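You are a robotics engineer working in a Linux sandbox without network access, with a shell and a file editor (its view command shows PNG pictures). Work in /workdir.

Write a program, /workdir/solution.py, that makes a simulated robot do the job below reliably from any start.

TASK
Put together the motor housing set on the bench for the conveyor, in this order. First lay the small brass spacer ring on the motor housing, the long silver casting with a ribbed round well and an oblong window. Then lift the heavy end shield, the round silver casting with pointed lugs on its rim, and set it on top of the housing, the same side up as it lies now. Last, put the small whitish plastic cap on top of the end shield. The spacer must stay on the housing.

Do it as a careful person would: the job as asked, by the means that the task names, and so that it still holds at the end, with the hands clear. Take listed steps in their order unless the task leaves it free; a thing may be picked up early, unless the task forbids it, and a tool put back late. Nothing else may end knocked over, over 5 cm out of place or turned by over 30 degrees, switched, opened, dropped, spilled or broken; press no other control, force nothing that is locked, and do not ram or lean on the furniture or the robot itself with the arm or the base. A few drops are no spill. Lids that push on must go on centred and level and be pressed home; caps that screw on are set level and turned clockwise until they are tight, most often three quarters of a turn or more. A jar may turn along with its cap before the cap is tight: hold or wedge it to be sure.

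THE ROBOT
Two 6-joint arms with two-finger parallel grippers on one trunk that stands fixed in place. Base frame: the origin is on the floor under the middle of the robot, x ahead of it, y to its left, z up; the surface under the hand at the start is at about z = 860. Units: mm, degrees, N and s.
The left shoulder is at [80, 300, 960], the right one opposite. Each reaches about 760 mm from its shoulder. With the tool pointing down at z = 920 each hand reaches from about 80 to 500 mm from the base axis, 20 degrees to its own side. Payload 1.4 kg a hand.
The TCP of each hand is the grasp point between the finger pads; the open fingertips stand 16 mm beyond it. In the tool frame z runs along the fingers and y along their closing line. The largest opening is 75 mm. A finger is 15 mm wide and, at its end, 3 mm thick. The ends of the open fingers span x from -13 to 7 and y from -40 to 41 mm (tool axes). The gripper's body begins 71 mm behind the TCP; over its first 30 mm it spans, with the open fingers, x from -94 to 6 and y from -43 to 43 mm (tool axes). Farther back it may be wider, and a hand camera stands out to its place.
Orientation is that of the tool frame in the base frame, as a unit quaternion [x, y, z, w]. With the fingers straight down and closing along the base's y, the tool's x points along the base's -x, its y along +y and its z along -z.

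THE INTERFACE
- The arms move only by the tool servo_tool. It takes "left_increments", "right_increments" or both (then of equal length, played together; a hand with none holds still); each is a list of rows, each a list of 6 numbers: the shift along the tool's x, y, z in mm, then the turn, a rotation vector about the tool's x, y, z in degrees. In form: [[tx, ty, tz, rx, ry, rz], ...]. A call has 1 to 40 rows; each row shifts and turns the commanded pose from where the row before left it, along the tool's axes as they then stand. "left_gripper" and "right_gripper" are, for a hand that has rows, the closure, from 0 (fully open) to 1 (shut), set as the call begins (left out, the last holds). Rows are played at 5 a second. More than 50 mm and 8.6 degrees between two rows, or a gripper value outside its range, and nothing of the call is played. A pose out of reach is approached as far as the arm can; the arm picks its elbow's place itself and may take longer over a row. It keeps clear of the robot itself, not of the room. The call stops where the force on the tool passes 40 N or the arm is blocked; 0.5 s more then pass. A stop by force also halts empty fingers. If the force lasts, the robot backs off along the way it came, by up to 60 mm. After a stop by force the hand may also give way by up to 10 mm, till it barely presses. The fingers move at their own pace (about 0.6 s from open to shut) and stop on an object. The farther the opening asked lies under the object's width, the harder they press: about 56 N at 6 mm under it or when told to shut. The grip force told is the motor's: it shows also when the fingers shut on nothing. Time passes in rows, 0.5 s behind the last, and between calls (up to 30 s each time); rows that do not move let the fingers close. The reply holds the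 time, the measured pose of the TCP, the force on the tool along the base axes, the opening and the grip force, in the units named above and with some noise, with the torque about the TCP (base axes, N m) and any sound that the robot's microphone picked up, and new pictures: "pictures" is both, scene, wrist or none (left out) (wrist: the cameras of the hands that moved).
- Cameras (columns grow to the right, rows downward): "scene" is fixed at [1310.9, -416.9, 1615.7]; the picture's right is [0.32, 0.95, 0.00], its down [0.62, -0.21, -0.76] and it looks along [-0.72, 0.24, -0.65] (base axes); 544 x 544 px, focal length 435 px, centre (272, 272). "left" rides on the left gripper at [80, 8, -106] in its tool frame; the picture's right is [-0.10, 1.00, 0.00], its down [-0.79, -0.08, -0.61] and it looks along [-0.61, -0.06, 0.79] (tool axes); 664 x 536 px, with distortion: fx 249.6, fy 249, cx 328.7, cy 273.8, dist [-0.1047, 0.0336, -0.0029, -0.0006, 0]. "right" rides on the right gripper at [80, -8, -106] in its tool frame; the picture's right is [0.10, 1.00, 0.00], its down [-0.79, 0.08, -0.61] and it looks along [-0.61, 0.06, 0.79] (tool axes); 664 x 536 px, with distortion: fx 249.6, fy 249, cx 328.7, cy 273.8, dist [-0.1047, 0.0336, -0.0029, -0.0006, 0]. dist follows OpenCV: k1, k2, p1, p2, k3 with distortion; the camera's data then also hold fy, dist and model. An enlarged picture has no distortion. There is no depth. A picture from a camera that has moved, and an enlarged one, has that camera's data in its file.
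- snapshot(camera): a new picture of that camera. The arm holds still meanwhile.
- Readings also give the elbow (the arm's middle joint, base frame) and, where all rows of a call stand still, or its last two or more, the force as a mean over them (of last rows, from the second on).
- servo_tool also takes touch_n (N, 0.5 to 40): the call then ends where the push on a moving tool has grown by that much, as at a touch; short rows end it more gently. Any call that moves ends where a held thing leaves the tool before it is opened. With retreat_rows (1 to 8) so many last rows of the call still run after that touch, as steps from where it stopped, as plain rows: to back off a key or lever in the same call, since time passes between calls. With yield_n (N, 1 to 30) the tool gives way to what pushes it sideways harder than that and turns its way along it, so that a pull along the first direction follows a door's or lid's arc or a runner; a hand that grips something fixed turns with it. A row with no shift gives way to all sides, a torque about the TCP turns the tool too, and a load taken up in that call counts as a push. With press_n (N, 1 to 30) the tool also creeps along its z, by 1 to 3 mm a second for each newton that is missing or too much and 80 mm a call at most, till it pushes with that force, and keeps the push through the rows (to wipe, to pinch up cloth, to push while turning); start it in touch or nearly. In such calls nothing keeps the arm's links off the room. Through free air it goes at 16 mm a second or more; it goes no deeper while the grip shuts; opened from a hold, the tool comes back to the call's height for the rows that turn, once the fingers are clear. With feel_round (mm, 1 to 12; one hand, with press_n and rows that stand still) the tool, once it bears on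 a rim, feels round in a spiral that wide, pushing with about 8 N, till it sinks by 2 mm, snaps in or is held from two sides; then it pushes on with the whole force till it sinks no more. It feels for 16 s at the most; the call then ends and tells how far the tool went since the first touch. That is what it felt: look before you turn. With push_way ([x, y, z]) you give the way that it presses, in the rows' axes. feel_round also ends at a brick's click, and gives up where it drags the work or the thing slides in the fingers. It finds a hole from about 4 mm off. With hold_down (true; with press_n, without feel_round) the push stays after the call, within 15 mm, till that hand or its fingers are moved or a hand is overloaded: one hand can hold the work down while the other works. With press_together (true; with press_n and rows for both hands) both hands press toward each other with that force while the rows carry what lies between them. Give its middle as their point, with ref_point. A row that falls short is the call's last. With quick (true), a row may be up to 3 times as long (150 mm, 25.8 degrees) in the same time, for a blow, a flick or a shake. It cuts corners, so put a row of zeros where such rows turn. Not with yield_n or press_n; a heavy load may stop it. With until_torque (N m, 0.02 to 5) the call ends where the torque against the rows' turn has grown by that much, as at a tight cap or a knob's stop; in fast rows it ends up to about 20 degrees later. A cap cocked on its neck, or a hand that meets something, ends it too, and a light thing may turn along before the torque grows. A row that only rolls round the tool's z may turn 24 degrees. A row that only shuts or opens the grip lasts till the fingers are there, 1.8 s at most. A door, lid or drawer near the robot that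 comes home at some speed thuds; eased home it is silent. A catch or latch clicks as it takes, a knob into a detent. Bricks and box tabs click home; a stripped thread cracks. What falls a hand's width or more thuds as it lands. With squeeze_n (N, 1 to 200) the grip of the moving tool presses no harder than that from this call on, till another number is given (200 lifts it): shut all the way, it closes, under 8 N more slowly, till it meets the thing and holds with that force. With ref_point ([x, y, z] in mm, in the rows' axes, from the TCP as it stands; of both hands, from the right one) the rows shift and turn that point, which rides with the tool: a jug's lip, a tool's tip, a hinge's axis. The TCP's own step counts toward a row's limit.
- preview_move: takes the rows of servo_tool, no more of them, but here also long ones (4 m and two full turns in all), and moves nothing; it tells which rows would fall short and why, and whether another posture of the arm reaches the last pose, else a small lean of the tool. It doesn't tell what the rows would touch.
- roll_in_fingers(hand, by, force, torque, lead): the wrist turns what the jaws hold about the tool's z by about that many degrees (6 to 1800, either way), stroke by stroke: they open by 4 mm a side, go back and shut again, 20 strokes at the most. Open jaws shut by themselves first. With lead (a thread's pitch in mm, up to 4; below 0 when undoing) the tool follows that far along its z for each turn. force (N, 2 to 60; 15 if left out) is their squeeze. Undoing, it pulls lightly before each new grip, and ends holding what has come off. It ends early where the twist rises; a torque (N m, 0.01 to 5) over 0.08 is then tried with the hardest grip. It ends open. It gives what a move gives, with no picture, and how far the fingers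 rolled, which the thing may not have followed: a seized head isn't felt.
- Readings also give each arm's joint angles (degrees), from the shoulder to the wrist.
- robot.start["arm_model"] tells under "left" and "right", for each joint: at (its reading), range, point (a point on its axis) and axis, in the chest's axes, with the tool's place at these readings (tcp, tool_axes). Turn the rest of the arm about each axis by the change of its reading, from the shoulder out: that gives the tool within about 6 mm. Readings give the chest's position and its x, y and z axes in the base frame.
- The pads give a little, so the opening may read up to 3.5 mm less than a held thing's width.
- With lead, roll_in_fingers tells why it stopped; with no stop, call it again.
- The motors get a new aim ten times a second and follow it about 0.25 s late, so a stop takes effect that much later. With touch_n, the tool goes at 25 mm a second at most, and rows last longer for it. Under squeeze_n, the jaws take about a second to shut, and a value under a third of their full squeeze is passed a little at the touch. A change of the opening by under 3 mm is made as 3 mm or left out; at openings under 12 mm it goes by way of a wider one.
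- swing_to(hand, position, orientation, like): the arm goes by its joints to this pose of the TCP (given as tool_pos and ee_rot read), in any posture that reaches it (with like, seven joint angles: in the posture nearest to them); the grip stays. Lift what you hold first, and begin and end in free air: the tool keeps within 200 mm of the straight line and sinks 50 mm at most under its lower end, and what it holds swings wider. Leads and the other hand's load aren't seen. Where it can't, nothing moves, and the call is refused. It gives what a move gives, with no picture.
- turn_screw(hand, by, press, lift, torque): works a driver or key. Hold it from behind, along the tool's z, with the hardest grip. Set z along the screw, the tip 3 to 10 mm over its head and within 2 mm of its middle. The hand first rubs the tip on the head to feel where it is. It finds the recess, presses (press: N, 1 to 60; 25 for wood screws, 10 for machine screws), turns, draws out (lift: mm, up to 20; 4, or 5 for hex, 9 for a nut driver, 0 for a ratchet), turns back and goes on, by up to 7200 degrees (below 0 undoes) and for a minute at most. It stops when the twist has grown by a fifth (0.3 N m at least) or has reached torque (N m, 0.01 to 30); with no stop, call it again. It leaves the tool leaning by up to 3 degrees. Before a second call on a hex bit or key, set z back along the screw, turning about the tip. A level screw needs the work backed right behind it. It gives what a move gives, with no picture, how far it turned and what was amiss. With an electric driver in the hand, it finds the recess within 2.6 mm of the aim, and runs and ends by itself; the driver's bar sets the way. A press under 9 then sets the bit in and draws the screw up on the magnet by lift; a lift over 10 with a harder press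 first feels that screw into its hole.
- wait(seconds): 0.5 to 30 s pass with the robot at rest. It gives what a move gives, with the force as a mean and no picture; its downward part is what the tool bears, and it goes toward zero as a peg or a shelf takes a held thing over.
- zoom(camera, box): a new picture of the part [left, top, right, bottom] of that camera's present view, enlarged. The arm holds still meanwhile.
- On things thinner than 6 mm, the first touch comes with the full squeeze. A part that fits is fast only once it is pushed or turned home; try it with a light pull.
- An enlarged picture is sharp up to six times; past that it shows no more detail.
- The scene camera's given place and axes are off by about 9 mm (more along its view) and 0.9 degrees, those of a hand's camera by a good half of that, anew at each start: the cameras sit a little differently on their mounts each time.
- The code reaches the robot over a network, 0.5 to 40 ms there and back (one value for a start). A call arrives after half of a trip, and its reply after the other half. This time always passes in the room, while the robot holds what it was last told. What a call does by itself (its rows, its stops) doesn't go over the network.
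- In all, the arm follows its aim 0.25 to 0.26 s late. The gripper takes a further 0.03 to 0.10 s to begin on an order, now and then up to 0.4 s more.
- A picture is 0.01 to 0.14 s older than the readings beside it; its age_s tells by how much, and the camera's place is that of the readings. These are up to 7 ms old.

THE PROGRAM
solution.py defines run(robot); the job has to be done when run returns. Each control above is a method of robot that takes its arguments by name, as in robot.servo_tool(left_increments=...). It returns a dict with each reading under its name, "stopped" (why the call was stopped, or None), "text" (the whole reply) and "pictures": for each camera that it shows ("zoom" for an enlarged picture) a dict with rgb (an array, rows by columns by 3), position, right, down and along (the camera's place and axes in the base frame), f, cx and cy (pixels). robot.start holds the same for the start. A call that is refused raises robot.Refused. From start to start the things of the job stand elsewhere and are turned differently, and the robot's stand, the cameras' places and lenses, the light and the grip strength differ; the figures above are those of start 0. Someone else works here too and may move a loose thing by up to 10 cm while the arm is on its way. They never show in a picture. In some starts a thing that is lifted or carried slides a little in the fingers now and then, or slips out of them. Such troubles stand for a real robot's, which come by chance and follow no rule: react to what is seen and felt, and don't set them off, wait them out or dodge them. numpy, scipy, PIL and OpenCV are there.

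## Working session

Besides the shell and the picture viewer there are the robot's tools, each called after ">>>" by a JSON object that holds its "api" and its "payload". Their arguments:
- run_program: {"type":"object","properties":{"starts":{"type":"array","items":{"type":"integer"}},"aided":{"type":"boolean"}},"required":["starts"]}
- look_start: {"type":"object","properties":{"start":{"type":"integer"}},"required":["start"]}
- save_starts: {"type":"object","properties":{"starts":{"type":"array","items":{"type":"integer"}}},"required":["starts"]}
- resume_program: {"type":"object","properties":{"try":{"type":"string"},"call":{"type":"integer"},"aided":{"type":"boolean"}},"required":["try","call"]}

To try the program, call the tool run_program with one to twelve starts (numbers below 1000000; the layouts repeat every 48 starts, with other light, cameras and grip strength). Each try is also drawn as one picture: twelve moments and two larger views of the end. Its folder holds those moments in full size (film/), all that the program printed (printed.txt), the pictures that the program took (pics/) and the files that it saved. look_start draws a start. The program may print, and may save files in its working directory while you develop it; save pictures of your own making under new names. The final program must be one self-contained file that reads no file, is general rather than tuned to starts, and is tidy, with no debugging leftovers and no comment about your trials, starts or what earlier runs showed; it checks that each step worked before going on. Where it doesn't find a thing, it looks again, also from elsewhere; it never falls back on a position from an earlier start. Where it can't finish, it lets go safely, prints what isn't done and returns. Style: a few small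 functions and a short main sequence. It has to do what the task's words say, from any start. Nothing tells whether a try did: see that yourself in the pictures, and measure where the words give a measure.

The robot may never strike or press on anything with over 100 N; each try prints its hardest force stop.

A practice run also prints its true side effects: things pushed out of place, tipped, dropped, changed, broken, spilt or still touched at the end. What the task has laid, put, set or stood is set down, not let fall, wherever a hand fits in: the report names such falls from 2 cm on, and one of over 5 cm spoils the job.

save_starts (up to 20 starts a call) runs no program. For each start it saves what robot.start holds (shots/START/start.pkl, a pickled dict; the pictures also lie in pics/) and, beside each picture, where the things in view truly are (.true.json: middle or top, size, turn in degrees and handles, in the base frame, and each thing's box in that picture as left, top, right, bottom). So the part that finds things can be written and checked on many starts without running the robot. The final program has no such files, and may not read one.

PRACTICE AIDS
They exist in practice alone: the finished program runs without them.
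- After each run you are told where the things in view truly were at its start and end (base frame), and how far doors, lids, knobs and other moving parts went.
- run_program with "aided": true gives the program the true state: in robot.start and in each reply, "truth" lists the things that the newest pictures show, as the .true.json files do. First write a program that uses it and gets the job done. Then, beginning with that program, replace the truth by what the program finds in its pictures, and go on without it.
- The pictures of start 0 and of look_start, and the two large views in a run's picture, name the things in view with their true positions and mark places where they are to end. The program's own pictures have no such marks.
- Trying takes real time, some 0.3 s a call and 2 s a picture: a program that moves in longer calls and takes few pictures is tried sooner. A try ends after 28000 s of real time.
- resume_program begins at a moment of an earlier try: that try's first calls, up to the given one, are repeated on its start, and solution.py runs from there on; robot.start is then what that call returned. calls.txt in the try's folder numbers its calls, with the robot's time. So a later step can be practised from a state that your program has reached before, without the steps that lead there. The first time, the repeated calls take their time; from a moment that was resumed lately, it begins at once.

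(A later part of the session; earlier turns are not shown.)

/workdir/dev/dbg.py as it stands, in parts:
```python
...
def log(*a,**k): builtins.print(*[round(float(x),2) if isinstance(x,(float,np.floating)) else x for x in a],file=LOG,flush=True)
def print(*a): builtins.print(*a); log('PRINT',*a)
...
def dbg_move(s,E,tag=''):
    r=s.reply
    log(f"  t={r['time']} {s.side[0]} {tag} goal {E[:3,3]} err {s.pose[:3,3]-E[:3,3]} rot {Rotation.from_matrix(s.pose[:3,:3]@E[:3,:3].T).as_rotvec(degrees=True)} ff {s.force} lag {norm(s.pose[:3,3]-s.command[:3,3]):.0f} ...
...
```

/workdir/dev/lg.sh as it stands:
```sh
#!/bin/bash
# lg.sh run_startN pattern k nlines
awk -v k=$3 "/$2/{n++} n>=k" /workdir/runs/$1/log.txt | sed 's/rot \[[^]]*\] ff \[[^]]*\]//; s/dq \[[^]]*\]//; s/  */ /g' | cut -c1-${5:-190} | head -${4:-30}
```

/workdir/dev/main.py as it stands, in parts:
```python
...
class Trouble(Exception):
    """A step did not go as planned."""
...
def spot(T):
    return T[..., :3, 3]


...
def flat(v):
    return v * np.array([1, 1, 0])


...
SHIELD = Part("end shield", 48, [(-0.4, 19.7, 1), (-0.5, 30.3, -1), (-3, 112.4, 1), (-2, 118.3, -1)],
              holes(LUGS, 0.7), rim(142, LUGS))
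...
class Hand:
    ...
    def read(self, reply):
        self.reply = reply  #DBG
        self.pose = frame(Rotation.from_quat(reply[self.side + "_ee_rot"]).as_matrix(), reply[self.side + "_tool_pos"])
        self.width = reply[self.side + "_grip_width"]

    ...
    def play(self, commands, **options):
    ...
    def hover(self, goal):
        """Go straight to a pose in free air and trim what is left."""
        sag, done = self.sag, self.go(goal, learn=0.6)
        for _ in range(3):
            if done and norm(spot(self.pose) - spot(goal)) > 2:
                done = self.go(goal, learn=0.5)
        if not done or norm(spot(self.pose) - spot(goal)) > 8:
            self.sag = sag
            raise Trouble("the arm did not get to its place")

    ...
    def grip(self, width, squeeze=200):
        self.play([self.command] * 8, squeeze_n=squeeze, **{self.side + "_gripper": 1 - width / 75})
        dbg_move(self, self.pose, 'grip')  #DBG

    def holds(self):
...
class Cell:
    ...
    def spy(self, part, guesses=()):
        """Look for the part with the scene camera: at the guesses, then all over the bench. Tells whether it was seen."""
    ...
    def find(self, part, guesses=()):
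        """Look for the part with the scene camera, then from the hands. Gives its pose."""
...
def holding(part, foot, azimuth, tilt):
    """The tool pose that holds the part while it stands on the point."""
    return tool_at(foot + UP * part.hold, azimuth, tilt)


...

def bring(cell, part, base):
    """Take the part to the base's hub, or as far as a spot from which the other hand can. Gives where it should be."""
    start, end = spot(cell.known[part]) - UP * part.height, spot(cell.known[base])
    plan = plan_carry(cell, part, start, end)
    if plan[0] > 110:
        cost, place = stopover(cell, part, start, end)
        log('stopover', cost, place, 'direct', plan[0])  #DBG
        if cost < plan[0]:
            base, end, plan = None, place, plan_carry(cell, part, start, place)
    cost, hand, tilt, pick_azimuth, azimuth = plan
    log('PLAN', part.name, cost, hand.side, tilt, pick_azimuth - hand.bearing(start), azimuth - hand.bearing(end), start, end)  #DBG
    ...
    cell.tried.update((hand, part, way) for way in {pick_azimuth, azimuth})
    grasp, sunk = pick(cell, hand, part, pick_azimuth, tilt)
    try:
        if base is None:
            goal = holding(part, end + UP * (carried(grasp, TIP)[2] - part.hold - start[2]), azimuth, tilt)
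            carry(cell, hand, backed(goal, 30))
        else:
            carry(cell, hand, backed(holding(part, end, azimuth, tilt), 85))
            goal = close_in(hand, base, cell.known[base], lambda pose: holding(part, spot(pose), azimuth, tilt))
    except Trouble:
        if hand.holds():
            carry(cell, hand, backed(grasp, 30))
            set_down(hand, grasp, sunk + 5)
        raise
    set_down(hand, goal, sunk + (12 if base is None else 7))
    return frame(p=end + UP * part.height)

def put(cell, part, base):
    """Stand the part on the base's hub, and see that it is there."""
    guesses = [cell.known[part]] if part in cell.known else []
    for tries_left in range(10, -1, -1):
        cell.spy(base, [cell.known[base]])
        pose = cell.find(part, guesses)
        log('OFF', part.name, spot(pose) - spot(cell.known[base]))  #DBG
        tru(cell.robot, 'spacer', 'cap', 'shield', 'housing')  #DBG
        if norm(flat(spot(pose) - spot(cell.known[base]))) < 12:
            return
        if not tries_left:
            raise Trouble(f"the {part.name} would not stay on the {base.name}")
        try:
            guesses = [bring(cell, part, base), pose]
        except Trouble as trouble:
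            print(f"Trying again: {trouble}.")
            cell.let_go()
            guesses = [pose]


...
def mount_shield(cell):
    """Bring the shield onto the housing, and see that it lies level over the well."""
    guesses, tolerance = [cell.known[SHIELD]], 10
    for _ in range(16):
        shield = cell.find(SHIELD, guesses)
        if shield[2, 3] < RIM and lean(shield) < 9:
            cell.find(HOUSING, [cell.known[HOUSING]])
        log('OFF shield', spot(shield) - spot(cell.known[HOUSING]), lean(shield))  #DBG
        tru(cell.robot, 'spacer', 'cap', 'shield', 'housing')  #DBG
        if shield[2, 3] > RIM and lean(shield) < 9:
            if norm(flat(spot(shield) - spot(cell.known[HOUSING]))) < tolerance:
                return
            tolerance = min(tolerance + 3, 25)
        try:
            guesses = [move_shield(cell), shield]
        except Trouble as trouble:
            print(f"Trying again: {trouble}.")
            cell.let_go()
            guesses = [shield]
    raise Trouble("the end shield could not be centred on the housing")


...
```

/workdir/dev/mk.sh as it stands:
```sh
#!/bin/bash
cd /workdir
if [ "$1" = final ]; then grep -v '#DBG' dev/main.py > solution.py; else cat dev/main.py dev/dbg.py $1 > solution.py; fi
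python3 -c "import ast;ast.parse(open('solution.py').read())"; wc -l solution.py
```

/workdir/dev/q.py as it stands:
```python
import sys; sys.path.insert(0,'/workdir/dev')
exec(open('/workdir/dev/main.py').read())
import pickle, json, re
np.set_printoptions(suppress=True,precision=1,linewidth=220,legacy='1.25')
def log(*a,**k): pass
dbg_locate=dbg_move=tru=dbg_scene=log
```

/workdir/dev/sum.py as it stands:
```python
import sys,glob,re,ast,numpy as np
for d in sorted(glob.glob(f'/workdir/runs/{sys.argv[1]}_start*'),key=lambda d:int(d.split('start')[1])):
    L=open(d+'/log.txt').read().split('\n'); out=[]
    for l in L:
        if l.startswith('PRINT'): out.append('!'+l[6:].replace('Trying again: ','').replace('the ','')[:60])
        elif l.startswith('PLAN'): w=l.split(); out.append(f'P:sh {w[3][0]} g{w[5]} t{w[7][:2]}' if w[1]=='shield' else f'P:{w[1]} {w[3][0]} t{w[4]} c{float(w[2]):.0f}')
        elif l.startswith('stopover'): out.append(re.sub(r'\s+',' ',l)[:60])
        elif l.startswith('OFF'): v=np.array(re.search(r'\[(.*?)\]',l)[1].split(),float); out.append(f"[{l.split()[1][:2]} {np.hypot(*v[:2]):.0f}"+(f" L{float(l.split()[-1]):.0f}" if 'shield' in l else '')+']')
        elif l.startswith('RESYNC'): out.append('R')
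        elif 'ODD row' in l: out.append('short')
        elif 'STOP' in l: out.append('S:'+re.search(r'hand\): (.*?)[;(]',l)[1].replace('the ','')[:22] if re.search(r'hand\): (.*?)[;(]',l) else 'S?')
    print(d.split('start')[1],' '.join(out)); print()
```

View /workdir/runs/036_start2/film.png

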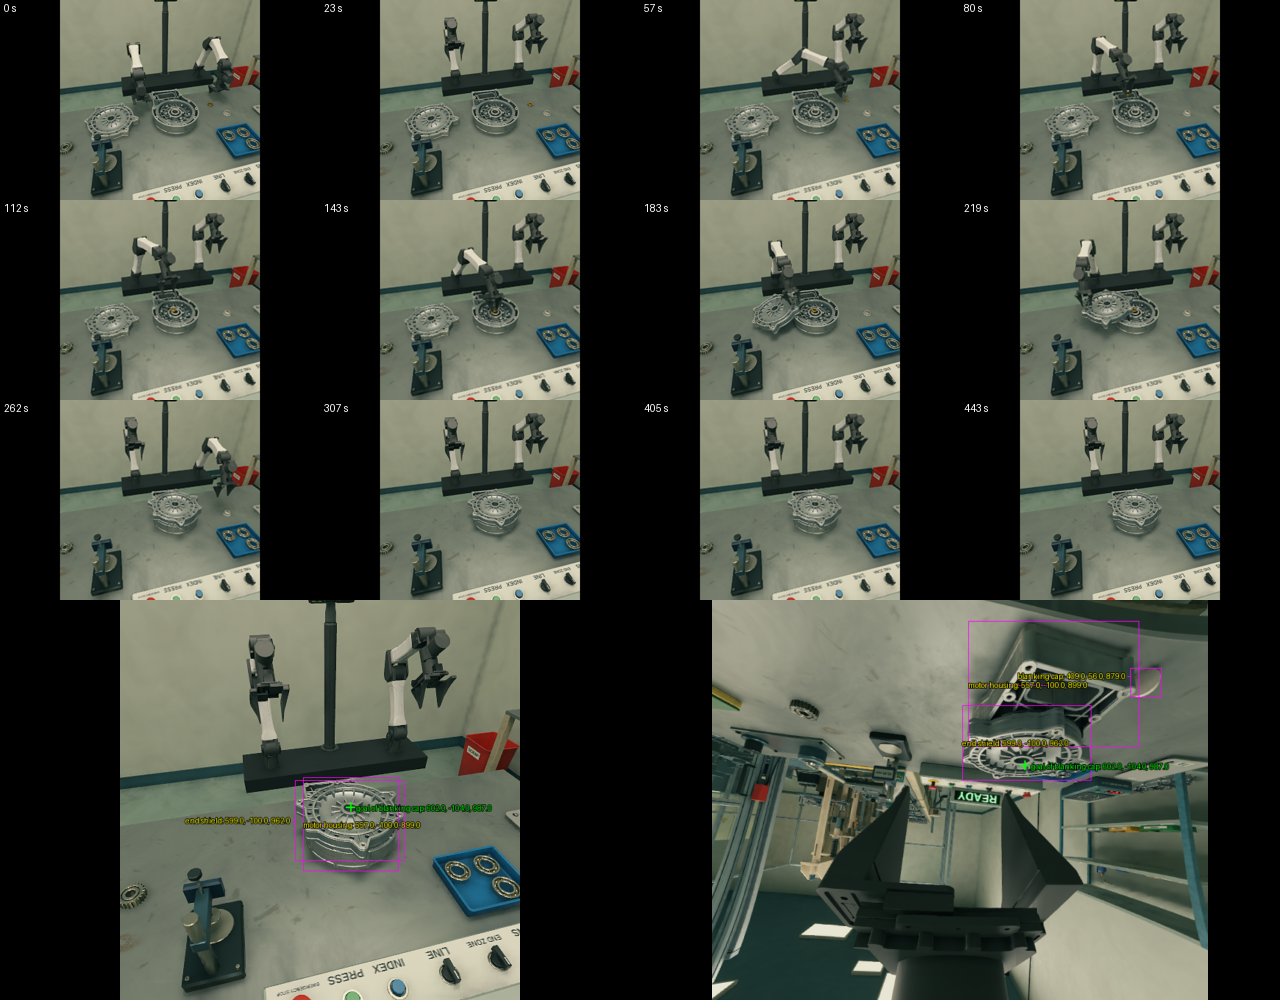

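```bash
cd /workdir; python3 - <<'E'
p='dev/main.py'; s=open(p).read()
def rep(a,b):
    global s
    assert s.count(a)==1,(s.count(a),a); s=s.replace(a,b)
rep('''        self.play([self.command] * 8, squeeze_n=squeeze, **{self.side + "_gripper": 1 - width / 75})
        dbg_move(self, self.pose, 'grip')  #DBG
''','''        for _ in range(3):
            done = self.play([self.command] * 8, squeeze_n=squeeze, **{self.side + "_gripper": 1 - width / 75})
            dbg_move(self, self.pose, 'grip')  #DBG
            if done:
                break
''')
rep('''def bring(cell, part, base):
    """Take the part to the base's hub, or as far as a spot from which the other hand can. Gives where it should be."""
''','''def bring(cell, part, base, aim):
    """Take the part to the base's hub, aiming off by so much, or else as far as a spot from which the other hand can.

    Gives where the part should then be."""
''')
rep("lambda pose: holding(part, spot(pose), azimuth, tilt))","lambda pose: holding(part, spot(pose) + aim, azimuth, tilt))")
rep('''    guesses = [cell.known[part]] if part in cell.known else []
    for tries_left in range(10, -1, -1):
        cell.spy(base, [cell.known[base]])
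        pose = cell.find(part, guesses)
''','''    guesses, aim, tolerance = [cell.known[part]] if part in cell.known else [], np.zeros(3), 12
    for tries_left in range(10, -1, -1):
        cell.spy(base, [cell.known[base]])
        pose = cell.find(part, guesses)
        miss = flat(spot(pose) - spot(cell.known[base]))
''')
rep('''        if norm(flat(spot(pose) - spot(cell.known[base]))) < 12:
            return
        if not tries_left:
            raise Trouble(f"the {part.name} would not stay on the {base.name}")
        try:
            guesses = [bring(cell, part, base), pose]
''','''        if norm(miss) < tolerance:
            return
        if not tries_left:
            raise Trouble(f"the {part.name} would not stay on the {base.name}")
        if norm(miss) < 30:
            aim, tolerance = -0.6 * miss, tolerance + 3
        try:
            guesses = [bring(cell, part, base, aim), pose]
''')
rep('''    for _ in range(16):
        shield = cell.find(SHIELD, guesses)''','''    for tries_left in range(16, -1, -1):
        shield = cell.find(SHIELD, guesses)''')
rep('''            tolerance = min(tolerance + 3, 25)
        try:''','''            tolerance = min(tolerance + 3, 25)
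        if not tries_left:
            raise Trouble("the end shield could not be centred on the housing")
        try:''')
rep('''            guesses = [shield]
    raise Trouble("the end shield could not be centred on the housing")
''','''            guesses = [shield]
''')
open(p,'w').write(s)
E
dev/mk.sh
```

```text
968 solution.py
```

>>> {"api": "run_program", "payload": {"starts": [40,48,49,51,52,53,54,55,56,57,58,60], "aided": true}}

```text
start 40: the program ran to its end; ended at 287 s after 185 calls; force stops 1, the hardest at 40 N; side effects: none; picture: runs/041_start40/film.png
truly, at the start (base frame, mm): twelve millimetre brass spacer middle [415.0, 298.0, 866.0], turned 158.0 degrees; motor housing middle [668.0, 37.0, 899.0], turned 178.0 degrees; end shield middle [552.0, -361.0, 884.0], turned -46.0 degrees; blanking cap middle [621.0, 290.0, 870.0], turned 168.0 degrees; kitchen scale tare button middle [604.0, 545.0, 879.0], slid to -0.0 (shut 0.0, open 2.0); kitchen scale middle [690.0, 600.0, 869.0], turned -90.0 degrees; ball bearing middle [824.0, 283.0, 872.0], turned -70.0 degrees; ball bearing middle [824.0, 378.0, 872.0], turned -90.0 degrees
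truly, at the end (base frame, mm): motor housing middle [668.0, 37.0, 899.0], turned 178.0 degrees; end shield middle [633.0, 36.0, 962.0], turned -34.0 degrees; blanking cap middle [633.0, 34.0, 996.0], turned 137.0 degrees
truly, parts that move: kitchen scale tare button slides from 0 (shut) to 2 (open) mm: -0 at the start, -0 to -0 on the way, -0 at the end; line switch turns from -45 (shut) to 45 (open) degrees: 0 at the start, 0 to 0 on the way, 0 at the end; end zone switch turns from -45 (shut) to 45 (open) degrees: 0 at the start, 0 to 0 on the way, 0 at the end; gauge plunger slides from 0 (shut) to 35 (open) mm: -0 at the start, -0 to -0 on the way, -0 at the end; press button slides from 0 (shut) to 4 (open) mm: -0 at the start, -0 to -0 on the way, -0 at the end; index button slides from 0 (shut) to 4 (open) mm: -0 at the start, -0 to -0 on the way, -0 at the end; heater start button slides from 0 (shut) to 4 (open) mm: -0 at the start, -0 to -0 on the way, -0 at the end; mains switch turns from -45 (shut) to 45 (open) degrees: 45 at the start, 45 to 45 on the way, 45 at the end
Done.

start 48: the program ran to its end; ended at 303 s after 191 calls; force stops 0; side effects: none; picture: runs/041_start48/film.png
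truly, at the start (base frame, mm): twelve millimetre brass spacer middle [433.0, 222.0, 866.0], turned -121.0 degrees; motor housing middle [545.0, -20.0, 899.0], turned 0.0 degrees; end shield middle [578.0, -438.0, 884.0], turned 51.0 degrees; blanking cap middle [666.0, 290.0, 870.0], turned -146.0 degrees; kitchen scale tare button middle [604.0, 495.0, 879.0], slid to -0.0 (shut 0.0, open 2.0); kitchen scale middle [690.0, 550.0, 869.0], turned -90.0 degrees; ball bearing middle [816.0, 328.0, 872.0], turned -90.0 degrees; ball bearing middle [816.0, 233.0, 872.0], turned -70.0 degrees
truly, at the end (base frame, mm): motor housing middle [545.0, -20.0, 899.0], turned 0.0 degrees; end shield middle [582.0, -18.0, 962.0], turned 29.0 degrees; blanking cap middle [583.0, -24.0, 996.0], turned -176.0 degrees
truly, parts that move: kitchen scale tare button slides from 0 (shut) to 2 (open) mm: -0 at the start, -0 to -0 on the way, -0 at the end; gauge plunger slides from 0 (shut) to 35 (open) mm: -0 at the start, -0 to -0 on the way, -0 at the end; heater start button slides from 0 (shut) to 4 (open) mm: -0 at the start, -0 to -0 on the way, -0 at the end; mains switch turns from -45 (shut) to 45 (open) degrees: 45 at the start, 45 to 45 on the way, 45 at the end
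Done.

start 49: the program ran to its end; ended at 367 s after 237 calls; force stops 0; side effects: none; picture: runs/041_start49/film.png
truly, at the start (base frame, mm): twelve millimetre brass spacer middle [461.0, 270.0, 866.0], turned 43.0 degrees; motor housing middle [589.0, 80.0, 899.0], turned 0.0 degrees; end shield middle [503.0, -322.0, 884.0], turned 148.0 degrees; blanking cap middle [628.0, 368.0, 870.0], turned 2.0 degrees; kitchen scale middle [740.0, 650.0, 869.0], turned -90.0 degrees
truly, at the end (base frame, mm): motor housing middle [589.0, 81.0, 899.0], turned 0.0 degrees; end shield middle [634.0, 73.0, 962.0], turned 160.0 degrees; blanking cap middle [633.0, 77.0, 996.0], turned -30.0 degrees
truly, parts that move: kitchen scale tare button slides from 0 (shut) to 2 (open) mm: -0 at the start, -0 to -0 on the way, -0 at the end; gauge plunger slides from 0 (shut) to 35 (open) mm: -0 at the start, -0 to -0 on the way, -0 at the end; heater start button slides from 0 (shut) to 4 (open) mm: -0 at the start, -0 to -0 on the way, -0 at the end
Trying again: the spacer is not where it was.
Done.

start 51: the program ran to its end; ended at 305 s after 188 calls; force stops 0; side effects: none; picture: runs/041_start51/film.png
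truly, at the start (base frame, mm): twelve millimetre brass spacer middle [518.0, 122.0, 866.0], turned -30.0 degrees; motor housing middle [557.0, -65.0, 899.0], turned 0.0 degrees; end shield middle [502.0, -427.0, 884.0], turned 78.0 degrees; blanking cap middle [702.0, 200.0, 870.0], turned -141.0 degrees; kitchen scale tare button middle [654.0, 545.0, 879.0], slid to -0.0 (shut 0.0, open 2.0); ball bearing middle [828.0, 283.0, 872.0], turned -90.0 degrees; ball bearing middle [828.0, 188.0, 872.0], turned -70.0 degrees
truly, at the end (base frame, mm): motor housing middle [557.0, -64.0, 899.0], turned 0.0 degrees; end shield middle [596.0, -67.0, 962.0], turned 94.0 degrees; blanking cap middle [602.0, -70.0, 996.0], turned -161.0 degrees
truly, parts that move: kitchen scale tare button slides from 0 (shut) to 2 (open) mm: -0 at the start, -0 to -0 on the way, -0 at the end; gauge plunger slides from 0 (shut) to 35 (open) mm: -0 at the start, -0 to -0 on the way, -0 at the end; heater start button slides from 0 (shut) to 4 (open) mm: -0 at the start, -0 to -0 on the way, -0 at the end; mains switch turns from -45 (shut) to 45 (open) degrees: 45 at the start, 45 to 45 on the way, 45 at the end; end zone switch turns from -45 (shut) to 45 (open) degrees: 0 at the start, 0 to 0 on the way, 0 at the end
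Done.

start 52: the program ran to its end; ended at 280 s after 204 calls; force stops 0; side effects: none; picture: runs/041_start52/film.png
truly, at the start (base frame, mm): twelve millimetre brass spacer middle [435.0, 100.0, 866.0], turned -7.0 degrees; motor housing middle [507.0, -91.0, 899.0], turned 0.0 degrees; end shield middle [481.0, -473.0, 884.0], turned 98.0 degrees; blanking cap middle [608.0, 263.0, 870.0], turned -57.0 degrees; kitchen scale tare button middle [604.0, 545.0, 879.0], slid to -0.0 (shut 0.0, open 2.0); ball bearing middle [778.0, 257.0, 872.0], turned -90.0 degrees; ball bearing middle [778.0, 162.0, 872.0], turned -70.0 degrees; kitchen scale middle [690.0, 600.0, 869.0], turned -90.0 degrees; bearing tray middle [820.0, 209.0, 877.0], turned -90.0 degrees
truly, at the end (base frame, mm): twelve millimetre brass spacer middle [543.0, -92.0, 923.0], turned 4.0 degrees; motor housing middle [507.0, -91.0, 899.0], turned 0.0 degrees; end shield middle [543.0, -99.0, 962.0], turned 93.0 degrees; blanking cap middle [548.0, -102.0, 996.0], turned -98.0 degrees
truly, parts that move: kitchen scale tare button slides from 0 (shut) to 2 (open) mm: -0 at the start, -0 to -0 on the way, -0 at the end; gauge plunger slides from 0 (shut) to 35 (open) mm: -0 at the start, -0 to -0 on the way, -0 at the end; heater start button slides from 0 (shut) to 4 (open) mm: -0 at the start, -0 to -0 on the way, -0 at the end
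Trying again: the end shield did not follow the hand.
Trying again: the cap is not where it was.
Done.

start 53: the program ran to its end; ended at 248 s after 187 calls; force stops 0; side effects: none; picture: runs/041_start53/film.png
truly, at the start (base frame, mm): twelve millimetre brass spacer middle [376.0, 184.0, 866.0], turned -168.0 degrees; motor housing middle [489.0, -145.0, 899.0], turned 1.0 degrees; end shield middle [516.0, -539.0, 884.0], turned 92.0 degrees; blanking cap middle [614.0, 157.0, 870.0], turned -51.0 degrees; kitchen scale tare button middle [654.0, 495.0, 879.0], slid to -0.0 (shut 0.0, open 2.0); kitchen scale middle [740.0, 550.0, 869.0], turned -90.0 degrees; ball bearing middle [828.0, 205.0, 872.0], turned -90.0 degrees
truly, at the end (base frame, mm): motor housing middle [489.0, -145.0, 899.0], turned 1.0 degrees; end shield middle [527.0, -154.0, 962.0], turned 85.0 degrees; blanking cap middle [527.0, -157.0, 996.0], turned -81.0 degrees
truly, parts that move: kitchen scale tare button slides from 0 (shut) to 2 (open) mm: -0 at the start, -0 to -0 on the way, -0 at the end; gauge plunger slides from 0 (shut) to 35 (open) mm: -0 at the start, -0 to -0 on the way, -0 at the end; heater start button slides from 0 (shut) to 4 (open) mm: -0 at the start, -0 to -0 on the way, -0 at the end
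Done.

start 54: the program ran to its end; ended at 306 s after 223 calls; force stops 0; side effects: none; picture: runs/041_start54/film.png
truly, at the start (base frame, mm): twelve millimetre brass spacer middle [500.0, 72.0, 866.0], turned -96.0 degrees; motor housing middle [519.0, -131.0, 899.0], turned -4.0 degrees; end shield middle [596.0, -496.0, 884.0], turned 0.0 degrees; blanking cap middle [711.0, 110.0, 870.0], turned 130.0 degrees; kitchen scale middle [740.0, 550.0, 869.0], turned -90.0 degrees; ball bearing middle [828.0, 192.0, 872.0], turned -90.0 degrees
truly, at the end (base frame, mm): motor housing middle [519.0, -131.0, 899.0], turned -4.0 degrees; end shield middle [564.0, -133.0, 962.0], turned -21.0 degrees; blanking cap middle [564.0, -138.0, 996.0], turned 118.0 degrees
truly, parts that move: kitchen scale tare button slides from 0 (shut) to 2 (open) mm: -0 at the start, -0 to -0 on the way, -0 at the end; gauge plunger slides from 0 (shut) to 35 (open) mm: -0 at the start, -0 to -0 on the way, -0 at the end; heater start button slides from 0 (shut) to 4 (open) mm: -0 at the start, -0 to -0 on the way, -0 at the end; mains switch turns from -45 (shut) to 45 (open) degrees: 45 at the start, 45 to 45 on the way, 45 at the end; end zone switch turns from -45 (shut) to 45 (open) degrees: 0 at the start, 0 to 0 on the way, 0 at the end; line switch turns from -45 (shut) to 45 (open) degrees: 0 at the start, 0 to 0 on the way, 0 at the end
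Done.

start 55: the program ran to its end; ended at 277 s after 197 calls; force stops 0; side effects: none; picture: runs/041_start55/film.png
truly, at the start (base frame, mm): twelve millimetre brass spacer middle [462.0, 86.0, 866.0], turned -89.0 degrees; motor housing middle [608.0, -149.0, 899.0], turned 5.0 degrees; end shield middle [574.0, -488.0, 884.0], turned -90.0 degrees; blanking cap middle [611.0, 190.0, 870.0], turned -105.0 degrees; kitchen scale tare button middle [654.0, 545.0, 879.0], slid to -0.0 (shut 0.0, open 2.0); ball bearing middle [828.0, 190.0, 872.0], turned -90.0 degrees
truly, at the end (base frame, mm): motor housing middle [608.0, -149.0, 899.0], turned 5.0 degrees; end shield middle [653.0, -154.0, 962.0], turned -88.0 degrees; blanking cap middle [649.0, -154.0, 996.0], turned -157.0 degrees
truly, parts that move: kitchen scale tare button slides from 0 (shut) to 2 (open) mm: -0 at the start, -0 to -0 on the way, -0 at the end; gauge plunger slides from 0 (shut) to 35 (open) mm: -0 at the start, -0 to -0 on the way, -0 at the end; index button slides from 0 (shut) to 4 (open) mm: -0 at the start, -0 to -0 on the way, -0 at the end; emergency stop slides from 0 (shut) to 8 (open) mm: 0 at the start, 0 to 0 on the way, 0 at the end
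Done.

start 56: the program ran to its end; ended at 304 s after 224 calls; force stops 0; side effects: none; picture: runs/041_start56/film.png
truly, at the start (base frame, mm): twelve millimetre brass spacer middle [326.0, 177.0, 866.0], turned -7.0 degrees; motor housing middle [619.0, 45.0, 899.0], turned 175.0 degrees; end shield middle [514.0, -363.0, 884.0], turned -126.0 degrees; blanking cap middle [480.0, 270.0, 870.0], turned -90.0 degrees; ball bearing middle [708.0, 283.0, 872.0], turned -70.0 degrees; ball bearing middle [708.0, 378.0, 872.0], turned -90.0 degrees; kitchen scale tare button middle [604.0, 545.0, 879.0], slid to -0.0 (shut 0.0, open 2.0); bearing tray middle [750.0, 330.0, 877.0], turned -90.0 degrees; ball bearing middle [791.0, 378.0, 872.0], turned -50.0 degrees; kitchen scale middle [690.0, 600.0, 869.0], turned -90.0 degrees
truly, at the end (base frame, mm): motor housing middle [619.0, 45.0, 899.0], turned 175.0 degrees; end shield middle [575.0, 39.0, 962.0], turned -160.0 degrees; blanking cap middle [579.0, 40.0, 996.0], turned -110.0 degrees
truly, parts that move: kitchen scale tare button slides from 0 (shut) to 2 (open) mm: -0 at the start, -0 to -0 on the way, -0 at the end; gauge plunger slides from 0 (shut) to 35 (open) mm: -0 at the start, -0 to -0 on the way, -0 at the end; heater start button slides from 0 (shut) to 4 (open) mm: -0 at the start, -0 to -0 on the way, -0 at the end
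Trying again: the spacer is not where it was.
Done.

start 57: the program ran to its end; ended at 261 s after 163 calls; force stops 0; side effects: none; picture: runs/041_start57/film.png
truly, at the start (base frame, mm): twelve millimetre brass spacer middle [371.0, 45.0, 866.0], turned 142.0 degrees; motor housing middle [576.0, -171.0, 899.0], turned -178.0 degrees; end shield middle [517.0, -513.0, 884.0], turned -95.0 degrees; blanking cap middle [609.0, 49.0, 870.0], turned 61.0 degrees; kitchen scale tare button middle [604.0, 495.0, 879.0], slid to -0.0 (shut 0.0, open 2.0); kitchen scale middle [690.0, 550.0, 869.0], turned -90.0 degrees; ball bearing middle [778.0, 153.0, 872.0], turned -90.0 degrees; ball bearing middle [778.0, 58.0, 872.0], turned -70.0 degrees
truly, at the end (base frame, mm): motor housing middle [576.0, -171.0, 899.0], turned -178.0 degrees; end shield middle [539.0, -181.0, 962.0], turned -98.0 degrees; blanking cap middle [538.0, -178.0, 996.0], turned 64.0 degrees
truly, parts that move: kitchen scale tare button slides from 0 (shut) to 2 (open) mm: -0 at the start, -0 to -0 on the way, -0 at the end; gauge plunger slides from 0 (shut) to 35 (open) mm: -0 at the start, -0 to -0 on the way, -0 at the end; end zone switch turns from -45 (shut) to 45 (open) degrees: 0 at the start, 0 to 0 on the way, 0 at the end
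Done.

start 58: the program ran to its end; ended at 298 s after 222 calls; force stops 0; side effects: none; picture: runs/041_start58/film.png
truly, at the start (base frame, mm): twelve millimetre brass spacer middle [613.0, 368.0, 866.0], turned 156.0 degrees; motor housing middle [664.0, 57.0, 899.0], turned 177.0 degrees; end shield middle [553.0, -318.0, 884.0], turned 68.0 degrees; blanking cap middle [665.0, 281.0, 870.0], turned 73.0 degrees; kitchen scale tare button middle [654.0, 545.0, 879.0], slid to -0.0 (shut 0.0, open 2.0)
truly, at the end (base frame, mm): motor housing middle [664.0, 57.0, 899.0], turned 177.0 degrees; end shield middle [614.0, 53.0, 962.0], turned 82.0 degrees; blanking cap middle [618.0, 56.0, 996.0], turned 62.0 degrees
truly, parts that move: kitchen scale tare button slides from 0 (shut) to 2 (open) mm: -0 at the start, -0 to -0 on the way, -0 at the end; heater start button slides from 0 (shut) to 4 (open) mm: -0 at the start, -0 to -0 on the way, -0 at the end; gauge plunger slides from 0 (shut) to 35 (open) mm: -0 at the start, -0 to -0 on the way, -0 at the end; mains switch turns from -45 (shut) to 45 (open) degrees: 45 at the start, 45 to 45 on the way, 45 at the end
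Trying again: the end shield is not where it was.
Done.

start 60: the program ran to its end; ended at 268 s after 192 calls; force stops 0; side effects: none; picture: runs/041_start60/film.png
truly, at the start (base frame, mm): twelve millimetre brass spacer middle [473.0, 188.0, 866.0], turned -147.0 degrees; motor housing middle [557.0, -77.0, 899.0], turned 0.0 degrees; end shield middle [550.0, -445.0, 884.0], turned 180.0 degrees; blanking cap middle [609.0, 300.0, 870.0], turned -123.0 degrees; kitchen scale tare button middle [654.0, 545.0, 879.0], slid to -0.0 (shut 0.0, open 2.0); ball bearing middle [828.0, 271.0, 872.0], turned -90.0 degrees; ball bearing middle [828.0, 176.0, 872.0], turned -70.0 degrees
truly, at the end (base frame, mm): motor housing middle [557.0, -77.0, 899.0], turned 0.0 degrees; end shield middle [592.0, -83.0, 962.0], turned 139.0 degrees; blanking cap middle [595.0, -81.0, 996.0], turned -162.0 degrees
truly, parts that move: kitchen scale tare button slides from 0 (shut) to 2 (open) mm: -0 at the start, -0 to -0 on the way, -0 at the end; gauge plunger slides from 0 (shut) to 35 (open) mm: -0 at the start, -0 to -0 on the way, -0 at the end; heater start button slides from 0 (shut) to 4 (open) mm: -0 at the start, -0 to -0 on the way, -0 at the end
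Done.
```

```bash
cd /workdir; python3 dev/sum.py 041 | grep -v '^$' | cut -c1-420; dev/lg.sh 041_start40 "PLAN spacer" 1 16 200
```

```text
40 [sp 328] P:spacer l t40 c29 S:force on tool passed i [sp 8] [sh 406 L1] P:sh r g112 t40 [sh 253 L19] P:sh r g293 t48 [sh 9 L1] [ca 243] P:cap l t52 c32 [ca 3] !Done.
48 [sp 284] P:spacer l t44 c36 [sp 6] [sh 415 L1] P:sh r g56 t36 [sh 251 L18] P:sh r g238 t40 [sh 14 L1] P:sh r g112 t44 [sh 4 L1] [ca 314] P:cap l t48 c31 [ca 3] !Done.
49 [sp 254] P:spacer l t40 c24 !spacer is not where it was. [sp 200] P:spacer l t40 c41 [sp 14] P:spacer l t40 c34 [sp 8] [sh 415 L2] P:sh r g293 t40 [sh 248 L19] P:sh r g112 t52 [sh 2 L1] [ca 285] P:cap l t48 c25 [ca 3] !Done.
51 [sp 201] P:spacer l t48 c107 [sp 10] [sh 369 L0] P:sh r g0 t28 [sh 256 L18] P:sh r g182 t44 [sh 22 L0] P:sh r g56 t48 [sh 2 L0] [ca 281] P:cap l t56 c70 [ca 4] !Done.
52 [sp 221] P:spacer r t36 c27 [sp 6] [sh 376 L1] P:sh r g0 t28 S:held thing left tool !end shield did not follow hand. [sh 330 L1] P:sh r g0 t28 [sh 252 L19] P:sh r g182 t32 [sh 9 L1] [ca 364] P:cap l t52 c46 !cap is not where it was. [ca 417] P:cap l t52 c51 [ca 4] !Done.
53 [sp 358] P:spacer r t36 c14 [sp 3] [sh 388 L1] P:sh r g0 t28 [sh 247 L19] P:sh r g182 t36 [sh 19 L1] P:sh r g182 t40 [sh 10 L0] [ca 316] P:cap l t56 c65 [ca 5] !Done.
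54 [sp 213] P:spacer r t40 c30 [sp 4] [sh 359 L1] P:sh r g112 t44 [sh 235 L21] P:sh r g293 t48 [sh 11 L1] P:sh r g293 t36 [sh 4 L1] [ca 284] stopover 61.67 [450. 150. 860.] direct inf P:cap l t52 c44 [ca 304] P:cap r t44 c20 [ca 2] !Done.
55 [sp 291] P:spacer r t40 c26 [sp 7] [sh 346 L1] P:sh r g182 t36 [sh 250 L19] P:sh r g0 t44 [sh 8 L1] [ca 340] stopover 36.78 [450. 60. 860.] direct inf P:cap l t28 c12 [ca 283] P:cap r t48 c25 [ca 0] !Done.
56 [sp 276] P:spacer l t36 c21 !spacer is not where it was. [sp 193] P:spacer l t36 c25 [sp 1] [sh 410 L1] P:sh r g238 t32 [sh 251 L17] P:sh r g56 t40 [sh 12 L0] P:sh l g238 t44 [sh 5 L0] [ca 241] P:cap l t48 c19 [ca 6] !Done.
57 [sp 269] P:spacer r t32 c13 [sp 9] [sh 338 L0] P:sh r g182 t32 [sh 254 L20] P:sh r g0 t44 [sh 9 L0] [ca 242] P:cap r t52 c49 [ca 4] !Done.
58 [sp 301] P:spacer l t40 c34 [sp 6] [sh 379 L1] P:sh r g0 t36 [sh 247 L18] P:sh r g182 t52 [sh 16 L1] P:sh r g182 t52 !end shield is not where it was. [sh 16 L1] P:sh l g0 t44 [sh 7 L1] [ca 231] P:cap l t48 c33 [ca 4] !Done.
60 [sp 293] P:spacer r t44 c37 [sp 1] [sh 360 L1] P:sh r g293 t32 [sh 248 L20] P:sh r g112 t36 [sh 16 L1] P:sh l g56 t52 [sh 5 L1] [ca 382] P:cap l t56 c69 [ca 1] !Done.
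PLAN spacer 28.75 left 40 -1.94 3.65 [401.9 311.6 860. ] [610.8 58.8 919. ]
 t=46.5 l goal [ 291.9 311.6 1027.8] err [ 1.7 -2.1 2.6] lag 2 F [1.8, -0.1, 3.1] w 75.0 g 0.1 
 t=48.0 l goal [337.4 311.6 962.8] err [-1.8 1.5 -4.3] lag 3 F [-0.1, 1.2, 2.2] w 75.0 g 0.1 
 t=48.7 l goal [337.4 311.6 962.8] err [-0. 0.8 2.1] lag 2 F [2.1, 1.6, 0.2] w 75.0 g 0.1 
 t=49.4 l goal [337.4 311.6 962.8] err [ 0.2 -0.4 -2.2] lag 2 F [-2.3, 0.8, -2.4] w 75.0 g 0.0 
 t=50.1 l goal [337.4 311.6 962.8] err [-0.9 0.4 0.8] lag 5 F [0.6, -0.5, -2.4] w 75.0 g 0.0 
 LOC 11 spacer from [205. 318. 991.] at [410.6 298.4 850.8] d [ 8.7 -13.2 -21.2] lean 5.37 yaw -0.02 score 0.76 hub 0.76 [0.76, 0.76]
CLOSE spacer 85 play [ 0.4 -6.2 0. ] shift [ 20. -12.4 -14.1] corr [11.3 0.7 7.1]
 t=54.0 l goal [388.9 299.1 903.7] err [-1.4 1.1 -2.2] lag 3 F [-2.3, 1.0, 1.3] w 75.0 g 0.0 
 t=54.7 l goal [388.9 299.1 903.7] err [-1. 0.8 -2.5] lag 8 F [-0.9, -0.1, -2.1] w 75.0 g 0.1 
 t=55.5 l goal [388.9 299.1 903.7] err [2. 0.4 2.3] lag 7 F [1.6, 2.0, -2.7] w 75.0 g 0.0 
 t=56.2 l goal [388.9 299.1 903.7] err [ 1.8 -0. 3.3] lag 3 F [1.3, 1.5, -0.1] w 75.0 g 0.0 
 LOC 12 spacer from [258. 305. 933.] at [416.1 298.1 854.8] d [ 5.5 -0.3 4. ] lean 8.44 yaw -0.1 score 0.66 hub 0.66 [0.66, 0.31, 0.24, 0.66]
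CLOSE spacer 40 play [ 1.1 -9.2 0. ] shift [-0.9 -0.1 -1. ] corr [4.8 0.9 2.1]
 t=59.2 l goal [396.4 299. 890.7] err [-1.7 -0. -2.7] lag 3 F [0.6, -0.5, 3.0] w 75.0 g 0.0 
 t=59.9 l goal [396.4 299. 890.7] err [ 0.1 0.3 -0.4] lag 6 F [0.4, -1.0, -1.0] w 75.0 g 0.0 
```

```bash
cd /workdir; dev/lg.sh 041_start58 "PLAN shield" 3 14 220; ls runs/041_start58/*.pkl; python3 - <<'E'
import re,glob,collections,numpy as np
S=collections.defaultdict(list)
for d in sorted(glob.glob('runs/04[01]_*')):
    for l in open(d+'/log.txt'):
        m=re.match(r" LOC (\d+) (.*) from \[(.*?)\] at .* score ([-\d.]+) hub ([-\d.]+)",l)
        if m:
            cam='scene' if float(m[3].split()[2])>1300 else 'hand'
            S[m[2],cam].append((float(m[4]),float(m[5]),d[5:],m[1]))
for k,v in S.items():
    v.sort(); print(k,len(v),[(a,b,c[-2:],n) for a,b,c,n in v if 0.25<a<0.47])
E
```

```text
PLAN shield 26.0 right gap 182 tilt 52.0 steps 1 end [617.5 62.2 986. ]
 t=179.7 r goal [ 492.3 -71.9 1135.4] err [-0.9 2.7 -0.6] lag 3 F [-7.6, -7.7, -8.5] w 74.2 g 0.0 
 t=181.0 r goal [ 537.6 -76.1 1070.4] err [-2.6 0.7 2.6] lag 11 F [3.0, 3.2, 5.1] w 74.2 g 0.0 
 t=181.7 r goal [ 537.6 -76.1 1070.4] err [-0.2 0.5 -3. ] lag 5 F [-3.2, -1.4, -1.9] w 74.2 g 0.0 
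 t=182.4 r goal [ 537.6 -76.1 1070.4] err [ 1.7 -0.1 2.6] lag 3 F [-6.9, -4.2, -4.5] w 74.2 g 0.0 
 t=183.1 r goal [ 537.6 -76.1 1070.4] err [ 0.2 0.2 -0.9] lag 3 F [3.1, 2.8, 1.7] w 74.2 g 0.0 
 LOC 28 end shield from [ 395. -75. 1075.] at [ 622.5 49.5 1007.1] d [ 5.4 3.6 21.1] lean 4.96 yaw 81.53 score 0.49 hub 0.67 [0.58, 0.27, 0.18, 0.23, 0.14, 0.58, 0.26]
CLOSE end shield 85 play [-4.9 3.6 1.2] shift [-1.6 -0.5 5.1] corr [-4.7 -5.1 -3.8]
 t=186.2 r goal [ 567.5 -79. 1030.5] err [ 0.5 -0.3 -2.3] lag 2 F [-4.1, -1.0, -1.1] w 74.2 g 0.0 
 t=186.9 r goal [ 567.5 -79. 1030.5] err [ 0.7 0.3 -2.4] lag 7 F [1.9, 1.6, 0.3] w 74.2 g 0.0 
 t=187.7 r goal [ 567.5 -79. 1030.5] err [ 0.3 0.2 -1.4] lag 7 F [9.2, 5.9, 2.4] w 74.2 g 0.1 
 LOC 29 end shield from [ 425. -75. 1025.] at [ 618.1 43.9 1007.9] d [-4.4 -5.7 0.9] lean 4.91 yaw 76.64 score 0.3 hub 0.48 [0.39, 0.39, 0.11, 0.18, 0.08, 0.39, 0.17]
PRINT Trying again: the end shield is not where it was.
 t=190.6 r goal [ 546.3 -76.5 1060. ] err [ 0.9 -1. -0.1] lag 11 F [1.0, -1.7, -2.3] w 74.2 g 0.1 
runs/041_start58/loc005.pkl
runs/041_start58/loc006.pkl
runs/041_start58/loc007.pkl
runs/041_start58/loc008.pkl
runs/041_start58/loc010.pkl
runs/041_start58/loc011.pkl
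runs/041_start58/loc012.pkl
runs/041_start58/loc023.pkl
runs/041_start58/loc025.pkl
runs/041_start58/loc026.pkl
runs/041_start58/loc028.pkl
runs/041_start58/loc029.pkl
runs/041_start58/loc031.pkl
runs/041_start58/loc032.pkl
runs/041_start58/loc035.pkl
runs/041_start58/loc036.pkl
runs/041_start58/loc037.pkl
runs/041_start58/loc038.pkl
runs/041_start58/loc039.pkl
runs/041_start58/loc040.pkl
runs/041_start58/loc041.pkl
runs/041_start58/loc042.pkl
runs/041_start58/loc043.pkl
runs/041_start58/loc044.pkl
runs/041_start58/loc045.pkl
runs/041_start58/loc048.pkl
('housing', 'scene') 145 []
('housing', 'hand') 90 []
('end shield', 'scene') 201 [(0.27, 0.54, '36', '31'), (0.29, 0.4, '36', '39'), (0.29, 0.74, '36', '22'), (0.32, 0.7, '36', '48'), (0.32, 0.71, '36', '21'), (0.36, 0.25, '36', '55'), (0.36, 0.41, '36', '36'), (0.37, 0.69, '36', '20'), (0.37, 0.8, '36', '5'), (0.37, 0.87, '36', '4'), (0.38, 0.51, '24', '34'), (0.42, 0.45, '36', '44'), (0.44, 0.44, '36', '46'), (0.45, 0.44, '36', '45'), (0.46, 0.18, '47', '55'), (0.46, 0.63, '19', '25')]
('cap', 'scene') 200 [(0.26, 0.29, '57', '7'), (0.27, 0.03, '24', '9'), (0.27, 0.37, '58', '35'), (0.28, 0.03, '45', '6'), (0.29, 0.05, 't2', '6'), (0.29, 0.06, '17', '8'), (0.29, 0.07, '19', '8'), (0.3, 0.08, '60', '6'), (0.31, 0.11, '47', '6'), (0.31, 0.59, '11', '33'), (0.32, 0.23, '57', '9'), (0.32, 0.61, '11', '35'), (0.33, 0.63, '11', '29'), (0.36, 0.4, '52', '6'), (0.38, 0.14, '24', '8'), (0.38, 0.43, '36', '59'), (0.39, 0.45, '40', '30'), (0.41, 0.48, '40', '26'), (0.41, 0.72, '57', '29'), (0.41, 0.73, '58', '8'), (0.43, 0.58, 't2', '30'), (0.46, 0.57, '40', '75')]
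('spacer', 'scene') 94 []
('spacer', 'hand') 81 [(0.28, 0.28, '49', '12')]
('end shield', 'hand') 208 [(0.3, 0.48, '58', '29'), (0.36, 0.5, '19', '24'), (0.37, 0.53, '36', '43'), (0.38, 0.57, '24', '33'), (0.39, 0.56, '42', '28'), (0.39, 0.6, '11', '20'), (0.41, 0.51, '19', '27'), (0.41, 0.57, '60', '26'), (0.41, 0.58, '42', '31'), (0.41, 0.58, '42', '34'), (0.42, 0.58, '58', '26'), (0.42, 0.67, '17', '35'), (0.43, 0.57, '11', '23'), (0.43, 0.58, '58', '32'), (0.44, 0.63, '36', '35'), (0.45, 0.63, '36', '27'), (0.46, 0.64, '56', '40'), (0.46, 0.69, '54', '22'), (0.46, 0.72, '36', '41')]
('cap', 'hand') 64 []
```

```bash
cd /workdir; cat dev/l2.py; python3 dev/l2.py runs/040_start36/loc004.pkl runs/040_start36/loc022.pkl runs/040_start36/loc031.pkl runs/040_start36/loc055.pkl runs/040_start11/loc029.pkl runs/041_start58/loc035.pkl runs/041_start40/loc026.pkl runs/041_start58/loc029.pkl
```

```text
exec(open('/workdir/dev/q.py').read())
P={p.name:p for p in (SPACER,CAP,SHIELD,HOUSING)}
last={}
def dbg_locate(view,part,guess,pose,score,hub,fits,radius): last.update(pose=pose,score=score,hub=hub,fits=[round(float(f[0]),2) for f in fits])
def draw(raw,view,part,poses,tag):
    im=raw[0]['rgb'][:,:,::-1].copy()
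    m=part.edges if part.marks is None else np.hstack([part.edges,part.marks])
    for T,c in zip(poses,((255,128,0),(0,0,255))):
        for p in view.project(carried(T,m[0])): cv2.circle(im,(int(round(p[0])),int(round(p[1]))),1,c,-1)
    cv2.putText(im,tag,(4,im.shape[0]-8),0,0.55,(0,255,255),1); return im
if __name__=='__main__':
  ims=[]
  for f in sys.argv[1:]:
    raw,name,guess,radius=pickle.load(open(f,'rb')); v=View(*raw); r=locate(v,P[name],guess,radius)
    tag=f"{f.split('start')[1][:-4]} {last['score']:.2f} {last['hub']:.2f}"; print(tag,name,r is not None,spot(last['pose'])-spot(guess),last['fits'])
    im=draw(raw,v,P[name],[guess,last['pose']],tag); ims.append(cv2.resize(im,(664,536)))
  ims+=[ims[0]*0]*(-len(ims)%2)
  cv2.imwrite('/workdir/dev/v.png',np.vstack([np.hstack(ims[i:i+2]) for i in range(0,len(ims),2)]))
36/loc004 0.37 0.87 end shield False [ 53.  143.1  -5.3] [0.59, 0.27, 0.33, 0.28, 0.28, 0.59, 0.25]
36/loc022 0.29 0.74 end shield False [115.8  76.3  -7.8] [0.39, 0.36, 0.28, 0.26, 0.31, 0.26, 0.39]
36/loc031 0.27 0.54 end shield False [135.   60.4 -20.8] [0.41, 0.38, 0.29, 0.29, 0.35, 0.41, 0.28]
36/loc055 0.36 0.25 end shield False [ 10.2 -10.   -9.4] [0.29, 0.24, 0.19, 0.34, 0.21, 0.29, 0.34]
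11/loc029 0.33 0.63 cap False [ 19.   53.  -46.3] [0.33, 0.11, 0.16, 0.14, 0.13, 0.33, 0.19]
58/loc035 0.27 0.37 cap False [ -23.8  132.9 -128.8] [0.27, 0.13, 0.07, 0.13, 0.12, 0.27, 0.15]
40/loc026 0.41 0.48 cap False [ 24.4  37.8 -29.6] [0.41, 0.15, 0.15, 0.18, 0.16, 0.41, 0.25]
58/loc029 0.30 0.48 end shield False [-4.4 -5.7  0.9] [0.39, 0.39, 0.11, 0.18, 0.08, 0.39, 0.17]
```

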